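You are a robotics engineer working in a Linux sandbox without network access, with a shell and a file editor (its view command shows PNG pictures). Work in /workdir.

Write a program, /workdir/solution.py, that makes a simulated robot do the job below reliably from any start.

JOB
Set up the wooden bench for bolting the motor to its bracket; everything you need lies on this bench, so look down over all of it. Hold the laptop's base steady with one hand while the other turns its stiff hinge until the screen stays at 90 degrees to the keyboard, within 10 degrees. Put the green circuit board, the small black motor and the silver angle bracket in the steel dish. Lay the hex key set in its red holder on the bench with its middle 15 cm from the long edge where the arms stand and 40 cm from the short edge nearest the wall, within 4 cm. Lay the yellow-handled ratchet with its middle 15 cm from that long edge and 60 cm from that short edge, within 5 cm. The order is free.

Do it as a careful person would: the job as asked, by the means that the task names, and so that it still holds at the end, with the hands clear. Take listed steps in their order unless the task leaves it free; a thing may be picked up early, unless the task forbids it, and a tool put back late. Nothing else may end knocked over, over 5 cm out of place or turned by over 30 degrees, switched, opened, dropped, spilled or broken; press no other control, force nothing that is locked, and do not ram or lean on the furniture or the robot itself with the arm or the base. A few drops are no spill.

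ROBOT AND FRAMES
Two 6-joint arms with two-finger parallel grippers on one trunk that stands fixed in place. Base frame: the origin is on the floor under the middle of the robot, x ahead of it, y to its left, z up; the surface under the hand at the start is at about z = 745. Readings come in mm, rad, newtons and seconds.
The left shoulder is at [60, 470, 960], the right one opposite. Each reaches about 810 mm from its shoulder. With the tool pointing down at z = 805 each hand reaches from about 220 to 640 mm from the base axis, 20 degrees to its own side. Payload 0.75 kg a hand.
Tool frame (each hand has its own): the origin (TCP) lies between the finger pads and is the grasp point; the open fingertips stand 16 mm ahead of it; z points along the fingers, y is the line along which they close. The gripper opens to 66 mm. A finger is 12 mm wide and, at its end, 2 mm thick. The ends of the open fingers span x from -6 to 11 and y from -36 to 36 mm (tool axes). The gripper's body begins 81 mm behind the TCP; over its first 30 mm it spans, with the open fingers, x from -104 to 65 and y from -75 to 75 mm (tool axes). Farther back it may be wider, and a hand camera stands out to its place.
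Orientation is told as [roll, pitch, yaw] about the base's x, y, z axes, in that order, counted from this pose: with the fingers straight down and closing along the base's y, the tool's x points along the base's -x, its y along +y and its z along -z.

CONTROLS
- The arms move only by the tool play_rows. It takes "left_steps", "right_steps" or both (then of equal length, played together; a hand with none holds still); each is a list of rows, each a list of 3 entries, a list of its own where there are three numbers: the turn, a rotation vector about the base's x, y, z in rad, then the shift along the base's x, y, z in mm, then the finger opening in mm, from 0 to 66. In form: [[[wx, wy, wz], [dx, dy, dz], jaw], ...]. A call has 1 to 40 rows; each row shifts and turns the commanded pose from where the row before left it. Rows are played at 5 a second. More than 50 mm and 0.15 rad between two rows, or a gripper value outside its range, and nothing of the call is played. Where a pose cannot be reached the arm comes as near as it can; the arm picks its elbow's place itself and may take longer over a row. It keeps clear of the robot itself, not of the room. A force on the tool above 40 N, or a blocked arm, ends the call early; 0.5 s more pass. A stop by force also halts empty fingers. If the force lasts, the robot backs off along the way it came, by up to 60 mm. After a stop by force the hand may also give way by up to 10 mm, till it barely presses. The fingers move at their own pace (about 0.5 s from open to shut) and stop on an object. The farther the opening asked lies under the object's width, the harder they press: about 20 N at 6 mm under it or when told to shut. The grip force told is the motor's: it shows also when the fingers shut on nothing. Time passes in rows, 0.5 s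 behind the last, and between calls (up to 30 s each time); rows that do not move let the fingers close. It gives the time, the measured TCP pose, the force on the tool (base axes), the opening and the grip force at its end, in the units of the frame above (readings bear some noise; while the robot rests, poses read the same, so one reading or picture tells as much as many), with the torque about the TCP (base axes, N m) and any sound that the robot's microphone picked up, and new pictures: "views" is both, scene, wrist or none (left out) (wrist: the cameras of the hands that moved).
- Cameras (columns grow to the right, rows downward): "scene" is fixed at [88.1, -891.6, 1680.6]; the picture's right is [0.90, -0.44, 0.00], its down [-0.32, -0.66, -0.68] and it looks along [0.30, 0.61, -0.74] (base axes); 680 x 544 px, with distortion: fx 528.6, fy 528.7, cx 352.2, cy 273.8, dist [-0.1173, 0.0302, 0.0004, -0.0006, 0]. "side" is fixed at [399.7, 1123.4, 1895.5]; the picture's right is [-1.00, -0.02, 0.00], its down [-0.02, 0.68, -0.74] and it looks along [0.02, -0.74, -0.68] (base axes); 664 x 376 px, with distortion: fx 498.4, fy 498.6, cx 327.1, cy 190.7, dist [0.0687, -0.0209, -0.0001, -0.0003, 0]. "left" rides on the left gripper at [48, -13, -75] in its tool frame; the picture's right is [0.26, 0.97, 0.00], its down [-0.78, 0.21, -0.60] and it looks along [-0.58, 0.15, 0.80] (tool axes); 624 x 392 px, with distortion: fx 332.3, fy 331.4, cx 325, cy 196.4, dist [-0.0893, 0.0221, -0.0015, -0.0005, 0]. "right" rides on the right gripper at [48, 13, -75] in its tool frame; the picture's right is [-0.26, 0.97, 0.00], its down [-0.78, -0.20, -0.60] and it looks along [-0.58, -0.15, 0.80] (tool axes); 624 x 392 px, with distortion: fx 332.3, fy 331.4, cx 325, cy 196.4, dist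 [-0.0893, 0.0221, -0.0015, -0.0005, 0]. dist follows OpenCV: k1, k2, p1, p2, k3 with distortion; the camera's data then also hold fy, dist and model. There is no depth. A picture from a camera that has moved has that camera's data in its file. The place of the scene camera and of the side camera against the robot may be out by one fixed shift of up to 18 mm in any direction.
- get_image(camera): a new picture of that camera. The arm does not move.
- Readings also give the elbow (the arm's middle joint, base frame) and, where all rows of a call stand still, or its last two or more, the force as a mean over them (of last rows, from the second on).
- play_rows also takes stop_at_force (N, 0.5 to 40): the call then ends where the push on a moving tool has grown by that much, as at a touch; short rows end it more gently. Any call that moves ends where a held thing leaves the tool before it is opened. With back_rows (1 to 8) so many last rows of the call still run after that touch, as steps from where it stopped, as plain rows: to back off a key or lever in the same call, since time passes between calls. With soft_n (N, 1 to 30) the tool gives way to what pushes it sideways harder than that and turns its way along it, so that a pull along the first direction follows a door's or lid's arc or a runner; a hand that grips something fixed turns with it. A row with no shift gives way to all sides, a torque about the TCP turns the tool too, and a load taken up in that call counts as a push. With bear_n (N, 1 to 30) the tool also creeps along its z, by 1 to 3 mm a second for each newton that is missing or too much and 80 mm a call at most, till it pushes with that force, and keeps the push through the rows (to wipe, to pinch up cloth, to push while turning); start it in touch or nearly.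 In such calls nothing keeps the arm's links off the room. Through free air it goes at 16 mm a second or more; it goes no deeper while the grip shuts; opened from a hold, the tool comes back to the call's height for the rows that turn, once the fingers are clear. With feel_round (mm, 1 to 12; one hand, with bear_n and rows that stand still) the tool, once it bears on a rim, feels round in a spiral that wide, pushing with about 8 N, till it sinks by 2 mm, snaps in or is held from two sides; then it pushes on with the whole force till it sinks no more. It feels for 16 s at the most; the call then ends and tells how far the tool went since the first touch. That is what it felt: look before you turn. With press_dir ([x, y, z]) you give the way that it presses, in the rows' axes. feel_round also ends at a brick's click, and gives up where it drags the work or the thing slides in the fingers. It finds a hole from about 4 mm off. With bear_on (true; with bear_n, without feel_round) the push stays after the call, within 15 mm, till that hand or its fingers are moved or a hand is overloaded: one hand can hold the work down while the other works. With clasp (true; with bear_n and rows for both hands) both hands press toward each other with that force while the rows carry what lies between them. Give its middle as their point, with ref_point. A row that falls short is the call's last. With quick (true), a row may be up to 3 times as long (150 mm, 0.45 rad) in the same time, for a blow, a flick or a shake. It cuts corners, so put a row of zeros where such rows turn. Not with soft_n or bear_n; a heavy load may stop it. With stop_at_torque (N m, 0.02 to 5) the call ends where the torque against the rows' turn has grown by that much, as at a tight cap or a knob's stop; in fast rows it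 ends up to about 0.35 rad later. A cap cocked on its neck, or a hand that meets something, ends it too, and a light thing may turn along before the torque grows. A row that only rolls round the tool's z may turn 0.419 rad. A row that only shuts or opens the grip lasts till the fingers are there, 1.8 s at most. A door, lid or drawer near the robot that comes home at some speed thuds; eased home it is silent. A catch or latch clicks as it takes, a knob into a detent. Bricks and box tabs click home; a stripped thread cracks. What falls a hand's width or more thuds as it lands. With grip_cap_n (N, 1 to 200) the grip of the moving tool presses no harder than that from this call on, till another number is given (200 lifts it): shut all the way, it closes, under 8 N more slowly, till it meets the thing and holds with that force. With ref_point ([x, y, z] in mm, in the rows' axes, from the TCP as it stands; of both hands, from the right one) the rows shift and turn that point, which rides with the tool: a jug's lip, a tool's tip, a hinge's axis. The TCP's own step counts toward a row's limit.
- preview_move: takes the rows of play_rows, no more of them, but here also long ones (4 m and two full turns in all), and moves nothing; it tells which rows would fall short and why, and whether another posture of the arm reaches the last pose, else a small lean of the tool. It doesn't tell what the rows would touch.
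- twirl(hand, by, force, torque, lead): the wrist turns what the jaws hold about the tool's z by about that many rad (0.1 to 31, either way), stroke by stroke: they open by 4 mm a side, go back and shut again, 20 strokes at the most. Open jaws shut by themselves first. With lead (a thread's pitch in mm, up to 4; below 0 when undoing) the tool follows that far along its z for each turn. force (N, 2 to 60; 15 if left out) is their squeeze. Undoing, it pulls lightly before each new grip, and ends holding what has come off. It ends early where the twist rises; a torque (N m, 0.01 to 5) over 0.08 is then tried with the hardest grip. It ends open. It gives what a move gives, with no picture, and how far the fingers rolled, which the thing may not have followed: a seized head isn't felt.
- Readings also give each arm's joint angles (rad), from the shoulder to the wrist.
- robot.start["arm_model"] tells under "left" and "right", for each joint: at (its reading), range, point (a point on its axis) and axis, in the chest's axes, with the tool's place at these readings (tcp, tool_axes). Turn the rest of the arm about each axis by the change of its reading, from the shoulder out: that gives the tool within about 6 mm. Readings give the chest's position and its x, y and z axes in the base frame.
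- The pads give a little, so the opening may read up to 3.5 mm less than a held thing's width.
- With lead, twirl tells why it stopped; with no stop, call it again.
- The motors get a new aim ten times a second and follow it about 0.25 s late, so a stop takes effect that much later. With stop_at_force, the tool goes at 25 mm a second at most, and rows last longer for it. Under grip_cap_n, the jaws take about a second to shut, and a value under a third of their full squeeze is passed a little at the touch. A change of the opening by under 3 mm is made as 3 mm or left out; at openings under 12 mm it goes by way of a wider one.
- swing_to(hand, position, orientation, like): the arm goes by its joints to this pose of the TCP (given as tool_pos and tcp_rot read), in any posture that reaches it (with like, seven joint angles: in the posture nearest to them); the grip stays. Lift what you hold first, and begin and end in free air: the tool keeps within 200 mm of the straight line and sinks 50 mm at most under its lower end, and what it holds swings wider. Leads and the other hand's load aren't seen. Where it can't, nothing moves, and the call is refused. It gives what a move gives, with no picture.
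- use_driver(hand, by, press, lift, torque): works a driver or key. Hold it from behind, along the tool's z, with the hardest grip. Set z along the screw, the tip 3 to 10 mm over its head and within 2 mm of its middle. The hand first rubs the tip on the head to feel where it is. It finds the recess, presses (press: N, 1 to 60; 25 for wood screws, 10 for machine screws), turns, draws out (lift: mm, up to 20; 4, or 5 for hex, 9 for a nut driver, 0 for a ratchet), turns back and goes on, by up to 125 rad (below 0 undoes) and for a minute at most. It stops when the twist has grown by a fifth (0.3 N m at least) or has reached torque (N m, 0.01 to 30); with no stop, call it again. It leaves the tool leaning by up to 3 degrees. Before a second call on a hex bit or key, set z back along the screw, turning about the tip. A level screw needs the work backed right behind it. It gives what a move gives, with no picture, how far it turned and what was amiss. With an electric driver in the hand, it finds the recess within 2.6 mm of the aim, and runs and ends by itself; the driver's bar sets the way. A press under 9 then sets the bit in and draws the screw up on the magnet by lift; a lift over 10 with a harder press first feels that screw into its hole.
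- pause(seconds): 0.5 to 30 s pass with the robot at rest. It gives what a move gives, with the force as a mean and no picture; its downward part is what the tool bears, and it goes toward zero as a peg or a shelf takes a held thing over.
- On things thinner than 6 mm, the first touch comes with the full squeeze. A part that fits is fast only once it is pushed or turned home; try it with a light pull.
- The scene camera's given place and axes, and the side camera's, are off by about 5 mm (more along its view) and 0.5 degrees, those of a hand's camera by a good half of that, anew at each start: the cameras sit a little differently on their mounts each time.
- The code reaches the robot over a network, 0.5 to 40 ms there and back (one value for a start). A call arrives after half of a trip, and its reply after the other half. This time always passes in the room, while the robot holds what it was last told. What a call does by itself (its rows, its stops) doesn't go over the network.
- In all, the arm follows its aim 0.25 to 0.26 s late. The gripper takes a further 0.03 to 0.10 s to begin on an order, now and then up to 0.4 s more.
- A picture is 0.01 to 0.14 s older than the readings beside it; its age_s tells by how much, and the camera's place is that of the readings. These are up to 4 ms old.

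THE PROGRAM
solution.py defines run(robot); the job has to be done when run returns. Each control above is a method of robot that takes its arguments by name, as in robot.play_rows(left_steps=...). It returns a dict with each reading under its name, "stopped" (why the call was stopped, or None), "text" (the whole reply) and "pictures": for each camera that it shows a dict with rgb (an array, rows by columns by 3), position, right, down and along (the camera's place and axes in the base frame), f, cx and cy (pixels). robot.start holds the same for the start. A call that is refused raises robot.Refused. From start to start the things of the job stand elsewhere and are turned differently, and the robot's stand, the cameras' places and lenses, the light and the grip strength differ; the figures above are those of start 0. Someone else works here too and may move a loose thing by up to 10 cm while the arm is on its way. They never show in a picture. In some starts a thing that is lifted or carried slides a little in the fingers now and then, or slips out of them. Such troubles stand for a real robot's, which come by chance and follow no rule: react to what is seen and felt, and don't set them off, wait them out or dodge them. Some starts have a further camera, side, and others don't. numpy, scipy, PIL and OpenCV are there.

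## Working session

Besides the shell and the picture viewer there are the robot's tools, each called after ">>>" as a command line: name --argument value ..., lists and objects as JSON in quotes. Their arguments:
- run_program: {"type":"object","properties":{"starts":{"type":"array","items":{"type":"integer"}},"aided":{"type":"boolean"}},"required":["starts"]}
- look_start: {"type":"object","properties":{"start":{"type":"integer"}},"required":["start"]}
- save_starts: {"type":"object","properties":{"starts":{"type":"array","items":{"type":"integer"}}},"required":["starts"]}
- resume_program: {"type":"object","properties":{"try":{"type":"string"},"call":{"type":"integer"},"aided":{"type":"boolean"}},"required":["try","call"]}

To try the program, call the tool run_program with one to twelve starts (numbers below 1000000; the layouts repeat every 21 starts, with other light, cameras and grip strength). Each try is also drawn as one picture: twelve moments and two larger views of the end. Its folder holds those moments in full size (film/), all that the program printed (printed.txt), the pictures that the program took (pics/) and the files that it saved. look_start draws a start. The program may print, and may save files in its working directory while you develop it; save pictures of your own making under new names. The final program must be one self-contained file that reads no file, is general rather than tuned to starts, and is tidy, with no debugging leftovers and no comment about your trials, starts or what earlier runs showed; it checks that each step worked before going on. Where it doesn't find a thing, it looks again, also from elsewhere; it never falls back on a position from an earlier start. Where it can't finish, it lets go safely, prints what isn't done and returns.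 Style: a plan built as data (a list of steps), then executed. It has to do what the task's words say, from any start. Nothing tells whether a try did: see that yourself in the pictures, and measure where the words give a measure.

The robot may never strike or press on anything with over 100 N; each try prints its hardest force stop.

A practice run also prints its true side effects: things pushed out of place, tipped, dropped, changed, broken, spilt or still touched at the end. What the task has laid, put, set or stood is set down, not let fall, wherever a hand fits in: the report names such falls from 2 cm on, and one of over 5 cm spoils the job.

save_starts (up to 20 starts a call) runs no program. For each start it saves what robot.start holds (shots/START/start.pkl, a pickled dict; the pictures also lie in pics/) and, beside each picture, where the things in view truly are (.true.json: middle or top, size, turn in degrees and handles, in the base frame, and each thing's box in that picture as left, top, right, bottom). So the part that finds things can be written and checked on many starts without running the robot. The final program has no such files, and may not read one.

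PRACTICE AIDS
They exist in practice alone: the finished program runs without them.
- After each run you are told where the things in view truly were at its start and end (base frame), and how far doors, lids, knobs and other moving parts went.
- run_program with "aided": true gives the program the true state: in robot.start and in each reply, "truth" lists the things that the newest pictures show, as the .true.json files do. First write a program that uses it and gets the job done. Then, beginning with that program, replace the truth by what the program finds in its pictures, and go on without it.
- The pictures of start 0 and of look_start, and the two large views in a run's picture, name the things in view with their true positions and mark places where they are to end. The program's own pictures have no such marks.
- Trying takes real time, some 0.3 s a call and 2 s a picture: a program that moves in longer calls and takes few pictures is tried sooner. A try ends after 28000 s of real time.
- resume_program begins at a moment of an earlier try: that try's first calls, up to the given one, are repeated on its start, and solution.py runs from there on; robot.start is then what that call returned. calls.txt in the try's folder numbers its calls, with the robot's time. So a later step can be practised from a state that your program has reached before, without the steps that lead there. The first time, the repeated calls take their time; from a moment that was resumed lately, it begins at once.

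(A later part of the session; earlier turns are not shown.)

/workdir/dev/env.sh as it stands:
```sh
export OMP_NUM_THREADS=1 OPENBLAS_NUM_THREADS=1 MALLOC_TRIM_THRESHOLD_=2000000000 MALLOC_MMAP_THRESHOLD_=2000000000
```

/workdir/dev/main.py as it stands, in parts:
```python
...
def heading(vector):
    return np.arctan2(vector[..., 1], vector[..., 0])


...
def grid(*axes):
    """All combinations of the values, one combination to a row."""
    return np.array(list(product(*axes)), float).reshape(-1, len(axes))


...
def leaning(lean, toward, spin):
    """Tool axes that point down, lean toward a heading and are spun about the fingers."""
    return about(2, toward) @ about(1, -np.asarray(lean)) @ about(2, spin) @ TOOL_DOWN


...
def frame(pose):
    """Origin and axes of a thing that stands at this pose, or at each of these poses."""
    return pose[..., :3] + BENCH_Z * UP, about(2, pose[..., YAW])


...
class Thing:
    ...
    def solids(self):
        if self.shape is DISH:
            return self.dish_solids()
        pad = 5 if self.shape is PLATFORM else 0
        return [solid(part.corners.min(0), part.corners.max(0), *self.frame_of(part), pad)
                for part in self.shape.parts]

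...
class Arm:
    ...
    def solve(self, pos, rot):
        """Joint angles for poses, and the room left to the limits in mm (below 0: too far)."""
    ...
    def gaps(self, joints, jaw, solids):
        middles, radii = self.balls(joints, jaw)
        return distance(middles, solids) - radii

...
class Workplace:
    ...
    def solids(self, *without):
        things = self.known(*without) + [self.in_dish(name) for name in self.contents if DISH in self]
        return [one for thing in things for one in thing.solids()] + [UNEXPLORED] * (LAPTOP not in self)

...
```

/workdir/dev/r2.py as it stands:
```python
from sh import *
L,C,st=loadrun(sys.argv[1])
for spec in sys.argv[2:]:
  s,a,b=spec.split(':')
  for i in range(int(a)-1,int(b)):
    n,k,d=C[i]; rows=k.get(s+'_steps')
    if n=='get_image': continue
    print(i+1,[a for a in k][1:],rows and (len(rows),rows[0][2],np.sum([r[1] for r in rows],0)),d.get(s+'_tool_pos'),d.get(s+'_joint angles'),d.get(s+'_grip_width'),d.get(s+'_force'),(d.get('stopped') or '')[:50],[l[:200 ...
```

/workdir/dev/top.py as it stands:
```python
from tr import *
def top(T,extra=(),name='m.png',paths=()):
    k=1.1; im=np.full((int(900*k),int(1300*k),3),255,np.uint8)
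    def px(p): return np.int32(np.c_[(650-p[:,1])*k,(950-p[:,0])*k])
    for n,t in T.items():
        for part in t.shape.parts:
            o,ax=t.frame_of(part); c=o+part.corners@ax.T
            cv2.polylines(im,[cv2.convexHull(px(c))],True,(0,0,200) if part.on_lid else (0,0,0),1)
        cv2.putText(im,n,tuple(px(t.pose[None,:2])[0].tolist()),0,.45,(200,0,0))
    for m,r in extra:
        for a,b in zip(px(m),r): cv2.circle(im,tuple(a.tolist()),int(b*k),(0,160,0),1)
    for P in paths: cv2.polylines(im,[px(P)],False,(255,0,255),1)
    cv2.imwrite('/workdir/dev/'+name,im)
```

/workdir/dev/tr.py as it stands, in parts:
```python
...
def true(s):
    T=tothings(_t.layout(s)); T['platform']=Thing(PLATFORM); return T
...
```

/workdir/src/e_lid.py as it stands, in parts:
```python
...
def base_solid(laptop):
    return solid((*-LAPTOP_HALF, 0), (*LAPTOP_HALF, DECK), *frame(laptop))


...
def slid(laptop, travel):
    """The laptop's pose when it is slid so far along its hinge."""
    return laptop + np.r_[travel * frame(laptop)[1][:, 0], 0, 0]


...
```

```bash
cd /workdir && . dev/env.sh && cd dev && cat > j11.py <<'E'
from top import *
T=true(17); arm=Arm('right'); so=T['platform'].solids()
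for travel,yaw in ((0,0),(15,0),(30,0),(40,0),(0,-10),(0,-20),(15,-10),(25,-10),(25,-20)):
    laptop=slid(T['laptop'].pose,travel); laptop[YAW]+=rad(yaw)
    spot, lean, toward, spin = grid(range(len(BARE_DECK)), rad([44, 50, 55, 59, 62,65,68]),
                                    rad([0, 12, -12, 25, -25]), rad([0,20,-20, 40, -40,60,-60, 90, -90,135,-135])).T
    origin, axes = frame(laptop)
    place = BARE_DECK[spot.astype(int), :2]
    tip = origin + np.c_[place, np.full(len(place), DECK + 2)] @ axes.T
    rot = leaning(lean, heading(tip - arm.shoulder) + toward, spin)
    pos = tip - FINGERTIP * rot[..., 2]
    joints, slack = arm.solve(pos[:, None] + np.outer([-8, 0, 50], UP), rot[:, None])
    palm = arm.gaps(joints[:, 1], SHUT, [base_solid(laptop), BENCH_TOP])[:, FINGER_BALLS:].min(1)
    out=[]
    for pm in (0,-6,-12):
        i=np.where(palm>pm,slack.min(1),-99).argmax(); out.append(f'palm>{pm}: slack {slack[i].round()} {place[i]} {np.degrees([lean[i],toward[i],spin[i]])} pitch {joints[i,1,4]:.2f}')
    print(travel,yaw,*out,sep=' | ')
E
python j11.py;  python r2.py 021_start38 right:119:128 | cut -c1-260; grep -v "calibrate\|inspect" ../runs/021_start17/log.txt | cut -c1-150 | sed -n '12,200p'
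```

```text
0 | 0 | palm>0: slack [-42. -41. -37.] [164. 110.] [50.  0.  0.] pitch 0.61 | palm>-6: slack [-42. -41. -37.] [164. 110.] [50.  0.  0.] pitch 0.61 | palm>-12: slack [-42. -41. -37.] [164. 110.] [50.  0.  0.] pitch 0.61
15 | 0 | palm>0: slack [-31. -27.  -7.] [164.  55.] [62.  0. 40.] pitch 0.17 | palm>-6: slack [-29. -25. -18.] [164.  55.] [65.  0. 40.] pitch 0.07 | palm>-12: slack [-29. -25. -18.] [164.  55.] [65.  0.  0.] pitch 0.07
30 | 0 | palm>0: slack [-15. -12.  -3.] [164.  55.] [59.  0.  0.] pitch 0.15 | palm>-6: slack [-15. -12.  -3.] [164.  55.] [59.  0.  0.] pitch 0.15 | palm>-12: slack [-15. -12.  -3.] [164.  55.] [59.  0.  0.] pitch 0.15
40 | 0 | palm>0: slack [-8. -5.  9.] [164.  55.] [55.  0.  0.] pitch 0.22 | palm>-6: slack [-8. -5.  9.] [164.  55.] [55.  0.  0.] pitch 0.22 | palm>-12: slack [-8. -5.  9.] [164.  55.] [55.  0.  0.] pitch 0.22
0 | -10 | palm>0: slack [-29. -25.  -6.] [164. 110.] [62.  0. 40.] pitch 0.16 | palm>-6: slack [-28. -24. -19.] [164. 110.] [65.  0. 40.] pitch 0.06 | palm>-12: slack [-28. -24. -19.] [164. 110.] [65.  0.  0.] pitch 0.06
0 | -20 | palm>0: slack [-17. -14.  -1.] [164. 110.] [59.  0.  0.] pitch 0.16 | palm>-6: slack [-17. -14.  -1.] [164. 110.] [59.  0.  0.] pitch 0.16 | palm>-12: slack [-17. -14.  -1.] [164. 110.] [59.  0.  0.] pitch 0.16
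15 | -10 | palm>0: slack [-14. -12.  -4.] [164. 110.] [59.  0.  0.] pitch 0.14 | palm>-6: slack [-14. -12.  -4.] [164. 110.] [59.  0.  0.] pitch 0.14 | palm>-12: slack [-14. -12.  -4.] [164. 110.] [59.  0.  0.] pitch 0.14
25 | -10 | palm>0: slack [-7. -4.  8.] [164. 110.] [55.  0.  0.] pitch 0.21 | palm>-6: slack [-7. -4.  8.] [164. 110.] [55.  0.  0.] pitch 0.21 | palm>-12: slack [-7. -4.  8.] [164. 110.] [55.  0.  0.] pitch 0.21
25 | -20 | palm>0: slack [-1.  2.  7.] [164. 110.] [59. 12.  0.] pitch 0.25 | palm>-6: slack [-1.  2.  7.] [164. 110.] [59. 12.  0.] pitch 0.25 | palm>-12: slack [-1.  2.  7.] [164. 110.] [59. 12.  0.] pitch 0.25
120 [] None [48.9, -278.2, 1074.3] [1.651, -0.562, 0.0, 2.039, -0.021, 1.651, 0.028] 65.9 [0.2, 0.3, 0.3]  []
121 [] (22, 0.0, array([ 492.9,  359.4, -246.9])) [537.7, 77.7, 816.7] [0.845, 1.087, 0.0, 0.817, 0.079, 0.387, 0.709] 0.0 [-20.4, -22.4, 6.4]  []
124 [] (14, 0.0, array([ 14. , -13.5,  31.5])) [549.0, 62.6, 814.2] [0.813, 1.082, 0.0, 0.824, 0.141, 0.412, -0.757] 0.0 [6.0, 7.1, -9.7]  []
128 [] (5, 0.0, array([-12.6,  10.9,  -2.3])) [538.7, 73.4, 816.0] [0.84, 1.063, 0.0, 0.887, 0.098, 0.311, -0.696] 0.0 [24.7, 24.5, -8.7]  []
[47 156s]  slid ([641.0, 296.0, 754.0], -130.0, 0, [745.0, 764.0])
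[47 156s] lid holder right [574.  48. 776.] lean 50 spot [-103.3  210.     0. ] lean 80
[47 156s] slide left 68 [720. 462. 765.] lean 35 ([641.0, 296.0, 754.0], -130.0, 0, [745.0, 764.0])
[55 181s]    STOP stopped in row 9 (left hand): the force on the tool passed its limit at 40 N (the readings are from after the 
[59 185s]  measure lap:14,25,0°,lid134/135!!
[59 185s] !! turn the laptop's screen to 90 degrees: the left hand was stopped: stopped in row 9 (left hand): the force on the tool passed its limit a
[59 185s] lid holder right [560.  57. 775.] lean 55 spot [-103.3  210.     0. ] lean 80
[59 185s] slide left 68 [708. 468. 767.] lean 20 ([618.0, 274.0, 754.0], -127.0, 0, [745.0, 764.0])
[67 230s]    STOP stopped in row 8 (left hand): the arm was blocked (hand on something outside); the commanded pose is now the m
[71 234s]  measure lap:28,40,-0°,lid135/135!!
[71 234s] !! turn the laptop's screen to 90 degrees: the left hand was stopped: stopped in row 8 (left hand): the arm was blocked (hand on something o
[71 234s] lid holder right [561.  57. 775.] lean 55 spot [-103.3  210.     0. ] lean 80
[71 234s] slide left 68 [706. 469. 767.] lean 20 ([603.0, 260.0, 754.0], -126.0, 0, [745.0, 764.0])
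[85 281s]  measure lap:32,48,-0°,lid135/135!!
[85 281s]  slid ([595.0, 251.0, 754.0], -125.0, 0, [745.0, 764.0])
[85 281s] lid holder right [560.  56. 775.] lean 55 spot [-103.3  210.     0. ] lean 65
[85 281s] slide left 68 [700. 470. 767.] lean 20 ([595.0, 251.0, 754.0], -125.0, 0, [745.0, 764.0])
[99 326s]  measure lap:32,48,0°,lid135/135!!
[99 326s]  slid ([590.0, 246.0, 754.0], -125.0, 0, [745.0, 764.0])
[99 326s] lid holder right [525.  92. 776.] lean 50 spot [-103.3  210.     0. ] lean 65
[99 326s] slide left 53 [693. 467. 767.] lean 20 ([590.0, 246.0, 754.0], -125.0, 0, [745.0, 764.0])
[112 368s]  measure lap:29,45,1°,lid135/135!!
[112 368s]  slid ([589.0, 245.0, 754.0], -125.0, 0, [745.0, 764.0])
[112 368s] lid holder right [538.  77. 776.] lean 50 spot [-103.3  210.     0. ] lean 65
[112 368s] slide left 53 [688. 464. 767.] lean 20 ([589.0, 245.0, 754.0], -125.0, 0, [745.0, 764.0])
[124 410s]  measure lap:31,46,-0°,lid135/135!!
[124 410s]  slid ([586.0, 243.0, 754.0], -124.0, 0, [745.0, 764.0])
[124 410s] lid holder right [537.  76. 776.] lean 50 spot [-103.3  210.     0. ] lean 65
[124 410s] slide left 53 [686. 463. 767.] lean 20 ([586.0, 243.0, 754.0], -124.0, 0, [745.0, 764.0])
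[137 456s]  measure lap:30,46,-0°,lid135/135!!
[137 456s]  slid ([585.0, 240.0, 754.0], -124.0, 0, [745.0, 764.0])
[137 456s] lid holder right [561.  54. 775.] lean 55 spot [-103.3  210.     0. ] lean 65
[137 456s] slide left 53 [684. 461. 767.] lean 20 ([585.0, 240.0, 754.0], -124.0, 0, [745.0, 764.0])
[149 500s]  measure lap:29,46,-0°,lid135/135!!
[149 500s]  slid ([584.0, 238.0, 754.0], -124.0, 0, [745.0, 764.0])
[149 500s] lid holder right [560.  53. 776.] lean 50 spot [-103.3  210.     0. ] lean 65
[149 500s] slide left 53 [683. 459. 767.] lean 20 ([584.0, 238.0, 754.0], -124.0, 0, [745.0, 764.0])
[161 547s]  measure lap:29,45,0°,lid135/135!!
[161 547s]  slid ([582.0, 236.0, 754.0], -124.0, 0, [745.0, 764.0])
[161 547s] lid holder right [525.  91. 776.] lean 50 spot [-103.3  210.     0. ] lean 65
[161 547s] slide left 38 [680. 456. 767.] lean 20 ([582.0, 236.0, 754.0], -124.0, 0, [745.0, 764.0])
[171 587s]  measure lap:4,7,0°,lid135/135
[171 587s]  slid ([582.0, 236.0, 754.0], -124.0, 0, [745.0, 764.0])
[171 587s] slide left -77 [454. 110. 768.] lean 0 ([582.0, 236.0, 754.0], -124.0, 0, [745.0, 764.0])
[180 634s]    STOP stopped in row 7 (left hand): the force on the tool passed its limit at 40 N (the readings are from after the 
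[184 638s]  measure lap:-29,-40,0°,lid135/135!!
[184 638s] !! leave the laptop where it stood: the left hand was stopped: stopped in row 7 (left hand): the force on the tool passed its limit at 40 N
[184 638s] slide left -78 [454. 108. 768.] lean 0 ([615.0, 282.0, 754.0], -124.0, 0, [745.0, 764.0])
[196 682s]  measure lap:-43,-61,0°,lid135/135!!
[196 682s]  slid ([629.0, 303.0, 754.0], -124.0, 0, [745.0, 764.0])
[196 682s] slide left -78 [454. 109. 768.] lean 0 ([629.0, 303.0, 754.0], -124.0, 0, [745.0, 764.0])
[206 722s]  measure lap:-43,-60,0°,lid135/135!!
[206 722s]  slid ([629.0, 303.0, 754.0], -124.0, 0, [745.0, 764.0])
[206 722s] slide left -77 [454. 109. 768.] lean 0 ([629.0, 303.0, 754.0], -124.0, 0, [745.0, 764.0])
[216 764s]  measure lap:-43,-60,0°,lid135/135!!
[216 764s]  slid ([629.0, 303.0, 754.0], -124.0, 0, [745.0, 764.0])
[216 764s] slide left -76 [454. 110. 768.] lean 0 ([629.0, 303.0, 754.0], -124.0, 0, [745.0, 764.0])
[226 800s]  measure lap:-42,-60,0°,lid135/135!!
[226 800s]  slid ([629.0, 303.0, 754.0], -124.0, 0, [745.0, 764.0])
[226 800s] slide left -76 [455. 110. 768.] lean 0 ([629.0, 303.0, 754.0], -124.0, 0, [745.0, 764.0])
[236 837s]  measure lap:-42,-60,0°,lid135/135!!
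[236 837s]  slid ([629.0, 303.0, 754.0], -124.0, 0, [745.0, 764.0])
[236 837s] slide left -76 [455. 110. 768.] lean 0 ([629.0, 303.0, 754.0], -124.0, 0, [745.0, 764.0])
[246 876s]  measure lap:-42,-60,0°,lid135/135!!
[246 876s]  slid ([629.0, 303.0, 754.0], -124.0, 0, [745.0, 764.0])
[246 876s] slide left -76 [455. 110. 768.] lean 0 ([629.0, 303.0, 754.0], -124.0, 0, [745.0, 764.0])
[257 913s]  measure lap:-42,-60,0°,lid135/135!!
[257 913s]  slid ([629.0, 303.0, 754.0], -124.0, 0, [745.0, 764.0])
[257 913s] slide left -76 [455. 110. 768.] lean 0 ([629.0, 303.0, 754.0], -124.0, 0, [745.0, 764.0])
[267 952s]  measure lap:-42,-60,0°,lid135/135!!
[267 952s]  slid ([629.0, 303.0, 754.0], -124.0, 0, [745.0, 764.0])
[267 952s] slide left -76 [455. 110. 768.] lean 0 ([629.0, 303.0, 754.0], -124.0, 0, [745.0, 764.0])
[277 989s]  measure lap:-42,-60,0°,lid135/135!!
[277 989s]  slid ([629.0, 303.0, 754.0], -124.0, 0, [745.0, 764.0])
[277 989s] slide left -76 [455. 110. 768.] lean 0 ([629.0, 303.0, 754.0], -124.0, 0, [745.0, 764.0])
[287 1027s]  measure lap:-42,-59,0°,lid135/135!!
[287 1027s]  slid ([629.0, 303.0, 754.0], -124.0, 0, [745.0, 764.0])
[287 1027s] slide left -75 [455. 110. 768.] lean 0 ([629.0, 303.0, 754.0], -124.0, 0, [745.0, 764.0])
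[297 1061s]  measure lap:-42,-59,0°,lid135/135!!
[297 1061s]  slid ([629.0, 303.0, 754.0], -124.0, 0, [745.0, 764.0])
[297 1061s] !! put the circuit board in the dish: no way to reach the circuit board and its place
[305 1102s] loose 4 boa:1,1,0°
[305 1102s] !! put the circuit board in the dish: no way to reach the circuit board and its place
[313 1129s] loose 4 boa:1,1,1°
[313 1129s] !! put the motor in the dish: the circuit board has to go in first
[313 1129s] !! put the motor in the dish: the circuit board has to go in first
[313 1129s] !! put the angle bracket in the dish: the circuit board has to go in first
[313 1129s] !! put the angle bracket in the dish: the circuit board has to go in first
[313 1129s] move hex key set left final lean 27 roll 0 [343. 144.   0.] 255
[323 1153s]  took w 35.4 off [-0.3  0.4 -0.4]
[332 1176s]  put ([343.0, 140.0, 759.0], 75.0, 0, [745.0, 773.0])
[332 1176s] move ratchet right final lean 28 roll 23 [506.   2.   0.] 330
[342 1206s]    STOP stopped in row 8 (right hand): the held thing left the tool; the commanded pose is now the measured one
[342 1206s] !! lay the ratchet at its place: what the right hand held has slipped
[343 1207s]   let go right [ 616. -127.  799.] 12.1
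[353 1229s] loose 4 rat:-1,3,0°
[353 1229s] move ratchet right final lean 28 roll -23 [506.   3.   0.] 330
[361 1255s] !! lay the ratchet at its place: the fingers have missed the ratchet: they are 0 mm apart
[362 1257s]   let go right [ 623. -131.  775.] 12.1
[364 1260s] move ratchet right final lean 24 roll 23 [506.  15.   0.] 345
[372 1282s] !! lay the ratchet at its place: the fingers have missed the ratchet: they are 0 mm apart
[373 1283s]   let go right [ 624. -121.  775.] 12.2
[375 1286s] move ratchet right final lean 28 roll -23 [506.   3.   0.] 330
[382 1310s]    STOP stopped in row 4 (right hand): the force on the tool passed its limit at 40 N (the readings are from after the
[382 1310s] !! lay the ratchet at its place: the right hand was stopped: stopped in row 4 (right hand): the force on the tool passed its limit at 40 N
[383 1311s]   let go right [ 638. -124.  775.] 63.9
[385 1315s] move ratchet right final lean 24 roll -23 [506.  15.   0.] 345
[394 1337s]    STOP stopped in row 8 (right hand): the held thing left the tool; the commanded pose is now the measured one
[394 1337s] !! lay the ratchet at its place: what the right hand held has slipped
[395 1338s]   let go right [ 633. -122.  797.] 12.1
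[396 1339s]    STOP stopped in row 4 (right hand): the force on the tool passed its limit at 40 N (the readings are from after the
[407 1362s] loose 4 rat:-4,-2,-2°
[407 1362s] !! lay the ratchet at its place: no way to reach the ratchet and its place
[415 1386s] loose 4 rat:-4,0,0°
[415 1386s] !! lay the ratchet at its place: no way to reach the ratchet and its place
[418 1400s]  measure lap:-1,3,0°,lid135/135
[420 1400s]  measure key:0,2,-0°
[427 1437s] loose 4 rat:-4,-1,-1°
[427 1437s] lid holder right [421. 161. 775.] lean 55 spot [-103.3  210.     0. ] lean 65
[427 1437s] move hex key set left final lean 14 roll 0 [268. 117.   0.] 0
[437 1472s]  took w 35.4 off [3.  4.  1.6]
[446 1494s]  put ([265.0, 119.0, 759.0], -180.0, 0, [745.0, 773.0])
[446 1494s]  slid ([629.0, 303.0, 754.0], -124.0, 0, [745.0, 764.0])
[446 1494s] lid holder right [421. 161. 775.] lean 55 spot [-103.3  210.     0. ] lean 65
[446 1494s] slide left 68 [697. 481. 767.] lean 20 ([629.0, 303.0, 754.0], -124.0, 0, [745.0, 764.0])
[460 1528s]  measure lap:31,49,0°,lid135/135!!
[460 1528s]  slid ([595.0, 247.0, 754.0], -124.0, 0, [745.0, 764.0])
[460 1528s] lid holder right [565.  51. 775.] lean 55 spot [-103.3  210.     0. ] lean 65
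[460 1528s] slide left 68 [694. 471. 767.] lean 20 ([595.0, 247.0, 754.0], -124.0, 0, [745.0, 764.0])
[472 1572s]  measure lap:39,60,1°,lid135/135!!
[472 1572s]  slid ([586.0, 232.0, 754.0], -125.0, 0, [745.0, 764.0])
[472 1572s] lid holder right [426. 159. 775.] lean 55 spot [-103.3  210.     0. ] lean 65
[472 1572s] slide left 53 [693. 467. 767.] lean 20 ([586.0, 232.0, 754.0], -125.0, 0, [745.0, 764.0])
[483 1612s]  measure lap:35,54,1°,lid135/135!!
[483 1612s]  slid ([586.0, 232.0, 754.0], -125.0, 0, [745.0, 764.0])
[483 1612s] lid holder right [542.  72. 776.] lean 50 spot [-103.3  210.     0. ] lean 65
[483 1612s] slide left 53 [689. 461. 767.] lean 20 ([586.0, 232.0, 754.0], -125.0, 0, [745.0, 764.0])
[493 1648s]  measure lap:13,21,1°,lid135/135!!
[493 1648s]  slid ([586.0, 232.0, 754.0], -125.0, 0, [745.0, 764.0])
[493 1648s] lid holder right [425. 156. 775.] lean 55 spot [-103.3  210.     0. ] lean 65
[497 1677s]  measure lap:2,5,1°,lid135/135
[497 1677s] !! turn the laptop's screen to 90 degrees: the laptop is not where it was
[497 1677s] lid holder right [581.  30. 776.] lean 50 spot [-103.3  210.     0. ] lean 65
[500 1699s]  measure lap:2,5,1°,lid135/135
[509 1747s]  measure lap:1,4,1°,lid92/90
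[516 1788s]  measure lap:1,4,1°,lid92/89
[516 1788s] slide left -82 [451.  99. 767.] lean 20 ([586.0, 232.0, 754.0], -125.0, 0, [745.0, 764.0])
[527 1835s]  measure lap:-59,-77,2°,lid91/89!!
[527 1835s]  slid ([646.0, 313.0, 754.0], -126.0, 0, [745.0, 764.0])
[527 1835s] slide left -82 [450. 100. 767.] lean 20 ([646.0, 313.0, 754.0], -126.0, 0, [745.0, 764.0])
[537 1871s]  measure lap:-36,-43,2°,lid91/89!!
[537 1871s]  slid ([646.0, 313.0, 754.0], -126.0, 0, [745.0, 764.0])
[537 1871s] slide left -41 [470. 132. 765.] lean 35 ([646.0, 313.0, 754.0], -126.0, 0, [745.0, 764.0])
[549 1914s]  measure lap:-8,-4,1°,lid91/89
[549 1914s]  slid ([646.0, 313.0, 754.0], -126.0, 0, [745.0, 764.0])
[549 1914s] move circuit board left final lean 0 roll 0 [320. 380.   4.] 510
[558 1963s]  took w 28.7 off [ 4.1  3.3 -2.1]
[568 1980s]  put ([324.0, 377.0, 760.0], 151.0, 3, [749.0, 770.0])
[568 1980s] move motor left final lean 27 roll 0 [344. 417.   4.] 150
[578 2004s]    STOP stopped in row 5 (left hand): the held thing left the tool; the commanded pose is now the measured one
[578 2004s] !! put the motor in the dish: what the left hand held has slipped
[579 2006s]   let go left [440. -20. 822.] 12.1
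[588 2025s] loose 4 mot:1,0,-7°
[588 2025s] move motor left final lean 27 roll 0 [344. 415.   4.] 150
[599 2050s]  took w 33.5 off [-1.3 -2.4  1.6]
[610 2076s]  put ([344.0, 409.0, 779.0], -29.0, 3, [749.0, 809.0])
[610 2076s] move angle bracket left final lean 0 roll 0 [319. 373.  22.] 240
[619 2094s]  took w 1.9 off [-0.8 -0.  -0.6]
[629 2114s]  put ([319.0, 370.0, 784.0], -120.0, 3, [768.0, 800.0])
[629 2114s] move hex key set left final lean 14 roll 0 [352. 145.   0.] 315
[638 2145s]  took w 35.5 off [-3.2  3.4 -2.1]
[647 2160s]  put ([354.0, 144.0, 759.0], 135.0, 0, [745.0, 773.0])
[647 2160s] !! lay the ratchet at its place: no way to reach the ratchet and its place
[655 2181s] loose 4 rat:-7,-2,-2°
[655 2181s] !! lay the ratchet at its place: no way to reach the ratchet and its place
[658 2192s]  measure lap:-4,2,1°,lid91/89
[660 2192s]  measure key:-2,3,-1°
[667 2229s] loose 4 rat:-6,-1,-1°
[667 2229s] !! lay the ratchet at its place: no way to reach the ratchet and its place
[675 2253s] loose 4 rat:-5,0,0°
[675 2253s] !! lay the ratchet at its place: no way to reach the ratchet and its place
[678 2266s]  measure lap:-4,3,1°,lid91/89
[680 2266s]  measure key:-2,3,-1°
[680 2266s] !! NOT DONE: lay the ratchet at its place
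[680 2266s] end; cpu 1154 wall 3484
```

```bash
cd /workdir && . dev/env.sh && cd dev && python r2.py 021_start17 left:50:56 left:174:181 left:188:193 left:452:457 left:518:524 | cut -c1-230; echo; python r2.py 021_start38 left:144:148 left:208:210 left:218:228| cut -c1-230; grep -v "calibrate\|inspect" ../runs/021_start59/log.txt | cut -c1-130 | grep -A3 "slide left -"; grep -v "calibrate" ../runs/021_start59/log.txt | cut -c1-130 | sed -n '8,22p'
```

```text
50 [] (7, 0.0, array([ -7.1,  -4.2, -31.5])) [728.8, 471.0, 786.0] [0.065, 1.009, 0.0, 0.974, -0.391, 0.614, 0.616] 0.0 [-3.9, 1.4, 6.1]  []
51 [] (6, 0.0, array([ 9.5, -0.3, -5.8])) [735.3, 469.4, 777.0] [0.066, 1.04, 0.0, 0.958, -0.426, 0.572, 0.665] 0.0 [-15.5, 1.6, 5.7]  []
52 [] (5, 0.0, array([ -3.9,   4.3, -14.8])) [734.0, 471.1, 767.7] [0.063, 1.054, 0.0, 0.958, -0.424, 0.564, 0.66] 0.0 [5.1, -0.8, 5.4]  []
53 [] (4, 0.0, array([-2.3, -4.5, -5.8])) [734.0, 471.5, 767.3] [0.065, 1.063, 0.0, 0.939, -0.417, 0.586, 0.653] 0.0 [-14.6, 2.9, 9.9]  []
54 [] (21, 0.0, array([-57.6, -72.2,   9.9])) [686.8, 446.2, 779.6] [0.131, 0.876, 0.0, 1.293, -0.702, 0.469, 1.028] 0.0 [28.9, 15.5, 0.7]  []
55 [] (13, 0.0, array([-19.4, -43.5, -24.5])) [684.4, 446.0, 780.2] [0.134, 0.869, 0.0, 1.304, -0.712, 0.473, 1.058] 0.0 [-8.1, 0.4, 3.3] stopped in row 9 (left hand): the force on the too []
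56 [] (6, 0.0, array([13.6, 20.3, -6.8])) [698.7, 463.5, 778.9] [0.08, 0.908, 0.0, 1.215, -0.501, 0.48, 0.766] 0.0 [-19.1, 0.6, 6.3]  []
174 [] (8, 0.0, array([ -5.4,  -7.7, -45.2])) [437.5, 80.7, 796.2] [0.806, 0.831, 0.0, 1.162, -0.019, 1.115, -0.309] 0.0 [-4.2, 4.5, 5.0]  []
175 [] (6, 0.0, array([  0.6,  -0.7, -22. ])) [435.0, 81.8, 771.8] [0.806, 0.873, 0.0, 1.169, -0.014, 1.08, -0.311] 0.0 [-12.1, 14.0, 5.7]  []
176 [] (5, 0.0, array([ 3.8,  0.2, -8.7])) [438.8, 80.1, 764.2] [0.805, 0.892, 0.0, 1.157, -0.014, 1.059, -0.307] 0.0 [-8.4, 8.1, 4.9]  []
177 [] (5, 0.0, array([-11.7,   7.1,  -8.6])) [436.3, 83.1, 761.3] [0.805, 0.897, 0.0, 1.159, -0.016, 1.072, -0.312] 0.0 [10.2, -10.3, 5.1]  []
178 [] (22, 0.0, array([63.2, 76.6, 17.1])) [469.6, 136.4, 762.4] [0.675, 0.853, 0.0, 1.241, 0.026, 1.03, -0.49] 0.0 [3.4, -25.6, -1.3]  []
179 [] (10, 0.0, array([ 20.4,  29. , -11.5])) [476.1, 141.4, 763.1] [0.668, 0.855, 0.0, 1.236, 0.002, 1.03, -0.496] 0.0 [-32.6, -9.8, 9.4]  []
180 [] (9, 0.0, array([ 9.2, 26.6, -5.3])) [475.7, 140.3, 763.3] [0.67, 0.853, 0.0, 1.239, 0.005, 1.023, -0.49] 0.0 [5.5, -5.0, 0.1] stopped in row 7 (left hand): the force on the too []
181 [] (5, 0.0, array([-13.9, -18.5,  -5.9])) [464.0, 123.8, 764.2] [0.716, 0.862, 0.0, 1.216, -0.023, 1.047, -0.401] 0.0 [-14.0, 13.7, 4.0]  []
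188 [] (6, 0.0, array([  4.4,  -8.5, -10.8])) [439.6, 79.6, 773.3] [0.803, 0.883, 0.0, 1.141, -0.014, 1.093, -0.316] 0.0 [-14.2, 13.9, 4.4]  []
189 [] (6, 0.0, array([ -8. ,   7. , -17.6])) [435.0, 84.1, 761.1] [0.806, 0.892, 0.0, 1.168, -0.019, 1.07, -0.314] 0.0 [7.6, -6.6, 8.7]  []
190 [] (22, 0.0, array([64.1, 78. , 17. ])) [476.3, 140.1, 761.5] [0.663, 0.862, 0.0, 1.229, 0.024, 1.03, -0.496] 0.0 [7.9, -24.9, -2.7]  []
191 [] (9, 0.0, array([14. , 27. ,  0.1])) [487.6, 159.6, 765.2] [0.627, 0.85, 0.0, 1.239, 0.002, 1.04, -0.501] 0.0 [-16.9, -8.8, 7.5]  []
192 [] (6, 0.0, array([  7.2,   4.1, -11.5])) [493.3, 163.4, 766.5] [0.618, 0.852, 0.0, 1.23, -0.005, 1.038, -0.496] 0.0 [-27.7, -2.4, 9.6]  []
193 [] (7, 0.0, array([-31.2, -43.2,   0.7])) [485.3, 153.0, 763.3] [0.66, 0.862, 0.0, 1.223, -0.059, 1.045, -0.459] 0.0 [-15.0, 11.4, 4.3]  []
452 [] (4, 0.0, array([-7.5, -3.8, -9. ])) [706.5, 495.8, 763.8] [-0.077, 1.11, 0.0, 0.761, 0.152, 0.944, 0.272] 0.0 [-19.8, -0.3, 5.2]  []
453 [] (21, 0.0, array([-46.6, -74.7,  14.7])) [664.6, 454.0, 767.7] [0.005, 0.894, 0.0, 1.194, 0.101, 0.682, 0.394] 0.0 [30.7, 13.9, -4.7]  []
454 [] (9, 0.0, array([-10.7, -33.4,  -3.4])) [658.1, 441.1, 768.9] [0.023, 0.878, 0.0, 1.22, 0.119, 0.686, 0.387] 0.0 [21.6, 22.3, -1.1]  []
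455 [] (8, 0.0, array([  3.2, -21.4,  -9. ])) [660.9, 433.4, 770.1] [0.031, 0.883, 0.0, 1.204, 0.136, 0.693, 0.374] 0.0 [-12.4, 27.0, 9.0]  []
456 [] (10, 0.0, array([20.8, 85.1,  1.5])) [669.7, 447.7, 763.9] [-0.005, 0.937, 0.0, 1.115, 0.185, 0.756, 0.325] 0.0 [-21.8, -1.2, 3.7]  []
457 [] (9, 0.0, array([ 3.4, -2.8, 67.9])) [668.1, 447.6, 802.8] [0.005, 0.871, 0.0, 1.101, 0.129, 0.846, 0.347] 0.0 [0.9, 0.7, -9.3]  []
519 [] (5, 0.0, array([ -7. ,   1.9, -14.3])) [429.0, 77.0, 787.5] [0.948, 0.857, 0.0, 1.189, -0.401, 1.121, 0.951] 0.0 [4.6, -3.8, 4.1]  []
520 [] (6, 0.0, array([10.6, -7.3, -7.6])) [437.2, 69.9, 780.0] [0.941, 0.89, 0.0, 1.15, -0.401, 1.098, 0.951] 0.0 [-12.5, 14.8, 5.0]  []
521 [] (6, 0.0, array([-10.7,   5.9, -20.6])) [430.3, 74.5, 763.1] [0.949, 0.908, 0.0, 1.18, -0.414, 1.075, 0.981] 0.0 [1.2, -2.9, 7.7]  []
522 [] (24, 0.0, array([67.5, 81.8, 18.9])) [458.7, 117.2, 763.5] [0.841, 0.831, 0.0, 1.325, -0.396, 0.935, 0.817] 0.0 [-5.0, -30.2, -4.8]  []
523 [] (13, 0.0, array([27.9, 46.4, -2.8])) [503.5, 179.1, 765.3] [0.709, 0.827, 0.0, 1.333, -0.433, 0.944, 0.82] 0.0 [-17.1, -4.0, -0.4]  []
524 [] (7, 0.0, array([-24.9, -44. ,   6.5])) [495.3, 162.9, 766.0] [0.752, 0.827, 0.0, 1.339, -0.471, 0.935, 0.838] 0.0 [10.7, -10.0, -5.3]  []

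145 [] (4, 0.0, array([ 1.6, -4.2, -8.5])) [426.7, 84.2, 790.7] [0.941, 0.82, 0.0, 1.248, -0.4, 1.089, 0.962] 0.0 [0.4, -2.9, 5.5]  []
146 [] (5, 0.0, array([  1.8,  -8.8, -12.7])) [426.8, 80.8, 773.9] [0.944, 0.859, 0.0, 1.236, -0.408, 1.061, 0.977] 0.0 [-10.5, 14.1, 5.1]  []
147 [] (5, 0.0, array([ -3.7,   8.8, -16. ])) [424.4, 85.0, 763.3] [0.946, 0.867, 0.0, 1.26, -0.422, 1.035, 0.995] 0.0 [1.5, -3.9, 8.4]  []
148 [] (23, 0.0, array([69.2, 75. , 16. ])) [440.9, 105.7, 764.2] [0.881, 0.815, 0.0, 1.354, -0.398, 0.925, 0.831] 0.0 [4.7, -6.7, 0.8] stopped in row 23 (left hand): the arm was blocked []
208 [] (5, 0.0, array([ 5.3, -8.7, -3.1])) [430.3, 80.3, 765.0] [0.937, 0.883, 0.0, 1.218, -0.403, 1.052, 0.979] 0.0 [-11.9, 14.5, 4.3]  []
209 [] (22, 0.0, array([61.3, 84.8,  9.3])) [447.8, 110.3, 763.5] [0.864, 0.813, 0.0, 1.361, -0.4, 0.906, 0.822] 0.0 [-13.2, -35.7, -1.2]  []
210 [] (16, 0.0, array([36.8, 59.5, -9.6])) [449.5, 111.3, 764.3] [0.86, 0.81, 0.0, 1.365, -0.401, 0.899, 0.817] 0.0 [4.1, -4.6, -0.6] stopped in row 3 (left hand): the force on the too []
219 [] (6, 0.0, array([  8.1,  -3.8, -20.8])) [430.1, 82.2, 792.8] [0.937, 0.82, 0.0, 1.239, -0.4, 1.082, 0.956] 0.0 [-11.1, 14.4, 4.7]  []
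220 [] (6, 0.0, array([ -8.2,   3.9, -25. ])) [425.9, 84.3, 770.5] [0.939, 0.855, 0.0, 1.255, -0.403, 1.045, 0.983] 0.0 [-0.8, 2.6, 4.3]  []
221 [] (5, 0.0, array([ 7.9, -4.4, -2.5])) [430.2, 81.7, 764.2] [0.937, 0.88, 0.0, 1.229, -0.407, 1.042, 0.984] 0.0 [-10.6, 12.8, 4.9]  []
222 [] (22, 0.0, array([61.5, 84. , 11. ])) [469.7, 138.4, 763.5] [0.798, 0.813, 0.0, 1.363, -0.403, 0.913, 0.827] 0.0 [-1.6, -22.6, -3.5]  []
223 [] (10, 0.0, array([19.5, 28.9, -9.7])) [491.0, 165.4, 764.2] [0.742, 0.817, 0.0, 1.358, -0.431, 0.922, 0.831] 0.0 [-18.4, -7.2, 5.4]  []
224 [] (7, 0.0, array([-32. , -44.6,   0. ])) [480.0, 150.0, 766.3] [0.787, 0.822, 0.0, 1.346, -0.461, 0.948, 0.867] 0.0 [-11.8, 12.3, 3.9]  []
225 [] (8, 0.0, array([ 5. , -1.3, 66.8])) [480.2, 151.3, 809.6] [0.778, 0.74, 0.0, 1.333, -0.407, 1.033, 0.812] 0.0 [0.0, -1.0, -9.1]  []
228 [] (6, 0.0, array([-57.5, -67.3, -13.6])) [430.5, 82.8, 819.1] [0.937, 0.775, 0.0, 1.232, -0.394, 1.129, 0.946] 0.0 [-11.3, 17.6, 3.2]  []
[126 468s] slide left -72 [449. 115. 767.] lean 20 ([594.0, 238.0, 754.0], -129.0, 0, [745.0, 764.0])
[139 513s]  measure lap:-47,-51,1°,lid90/89!!
[139 513s]  slid ([642.0, 292.0, 754.0], -129.0, 0, [745.0, 764.0])
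[139 513s] slide left -73 [464. 102. 767.] lean 20 ([642.0, 292.0, 754.0], -129.0, 0, [745.0, 764.0])
[149 552s]  measure lap:-47,-51,1°,lid90/89!!
[149 552s]  slid ([642.0, 292.0, 754.0], -129.0, 0, [745.0, 764.0])
[149 552s] slide left -72 [465. 102. 767.] lean 20 ([642.0, 292.0, 754.0], -129.0, 0, [745.0, 764.0])
[159 594s]  measure lap:-46,-51,1°,lid91/89!!
[159 594s]  slid ([642.0, 292.0, 754.0], -129.0, 0, [745.0, 764.0])
[159 594s] slide left -72 [465. 102. 767.] lean 20 ([642.0, 292.0, 754.0], -129.0, 0, [745.0, 764.0])
[170 634s]  measure lap:-46,-51,1°,lid91/89!!
[170 634s]  slid ([642.0, 292.0, 754.0], -129.0, 0, [745.0, 764.0])
[170 634s] slide left -72 [465. 102. 767.] lean 20 ([642.0, 292.0, 754.0], -129.0, 0, [745.0, 764.0])
[180 675s]  measure lap:-46,-51,0°,lid91/89!!
[180 675s]  slid ([642.0, 292.0, 754.0], -129.0, 0, [745.0, 764.0])
[180 675s] slide left -72 [465. 102. 767.] lean 20 ([642.0, 292.0, 754.0], -129.0, 0, [745.0, 764.0])
[190 711s]  measure lap:-46,-52,0°,lid91/89!!
[190 711s]  slid ([642.0, 292.0, 754.0], -129.0, 0, [745.0, 764.0])
[190 711s] slide left -72 [465. 102. 767.] lean 20 ([642.0, 292.0, 754.0], -129.0, 0, [745.0, 764.0])
[200 750s]  measure lap:-46,-52,0°,lid91/89!!
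[200 750s]  slid ([642.0, 292.0, 754.0], -129.0, 0, [745.0, 764.0])
[200 750s] slide left -72 [465. 102. 767.] lean 20 ([642.0, 292.0, 754.0], -129.0, 0, [745.0, 764.0])
[210 785s]  measure lap:-46,-52,0°,lid91/89!!
[210 785s]  slid ([642.0, 292.0, 754.0], -129.0, 0, [745.0, 764.0])
[210 785s] slide left -72 [465. 102. 767.] lean 20 ([642.0, 292.0, 754.0], -129.0, 0, [745.0, 764.0])
[220 826s]  measure lap:-46,-52,0°,lid91/89!!
[220 826s]  slid ([642.0, 292.0, 754.0], -129.0, 0, [745.0, 764.0])
[220 826s] slide left -72 [465. 102. 767.] lean 20 ([642.0, 292.0, 754.0], -129.0, 0, [745.0, 764.0])
[230 864s]  measure lap:-46,-52,0°,lid91/89!!
[230 864s]  slid ([642.0, 292.0, 754.0], -129.0, 0, [745.0, 764.0])
[230 864s] slide left -72 [465. 102. 767.] lean 20 ([642.0, 292.0, 754.0], -129.0, 0, [745.0, 764.0])
[240 898s]  measure lap:-46,-52,0°,lid91/89!!
[240 898s]  slid ([642.0, 292.0, 754.0], -129.0, 0, [745.0, 764.0])
[240 898s] slide left -72 [465. 102. 767.] lean 20 ([642.0, 292.0, 754.0], -129.0, 0, [745.0, 764.0])
[250 934s]  measure lap:-45,-52,0°,lid91/89!!
[250 934s]  slid ([642.0, 292.0, 754.0], -129.0, 0, [745.0, 764.0])
[250 934s] move circuit board left final lean 0 roll 0 [316. 382.   4.] 510
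[29 112s]   inspect l boa:-1,1,-1° m 1.71 s 0.82 J[-0.1  0.1  0.1  0.6  1.3  0.6] B[4. 3. 2.]
[29 112s]  put ([301.0, 223.0, 754.0], 91.0, 0, [745.0, 763.0])
[29 112s]  slid ([641.0, 296.0, 754.0], -130.0, 0, [745.0, 764.0])
[29 112s] lid holder right [574.  46. 776.] lean 50 spot [-103.3  210.     0. ] lean 80
[29 112s] move angle bracket left final lean 0 roll 0 [335.  34.   0.] 45
[31 123s]   inspect l bra:-1,-1,-0° m 1.72 s 0.74 J[-0.1 -0.1  0.1  0.7  1.2  0.7] B[5. 2. 2.]
[33 127s]   inspect l bra:103,-73,-91°!! m 0.50 s 0.34 J[0.  0.  0.1 0.7 1.2 0.8] B[4. 2. 2.]
[33 127s] !! turn the laptop's screen to 90 degrees: the angle bracket lies otherwise than planned
[33 127s] lid holder right [533.  80. 776.] lean 50 spot [-103.3  210.     0. ] lean 80
[33 127s] move angle bracket right final lean 40 roll 0 [ 476. -117.    0.] 270
[36 140s]   inspect r bra:8,-1,178°!! m 0.55 s 0.72 J[ 1.   0.2  0.4 -3.3  0.5 -2.1] B[4. 4. 1.]
[36 140s] !! turn the laptop's screen to 90 degrees: the angle bracket lies otherwise than planned
[36 140s] lid holder right [575.  46. 776.] lean 50 spot [-103.3  210.     0. ] lean 80
[36 140s] move angle bracket left final lean 14 roll 0 [331.  30.   0.] 45
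[39 157s]   inspect l bra:-2,-0,-1° m 1.57 s 0.65 J[0.1 0.  0.2 0.7 1.3 0.7] B[4. 2. 2.]
```

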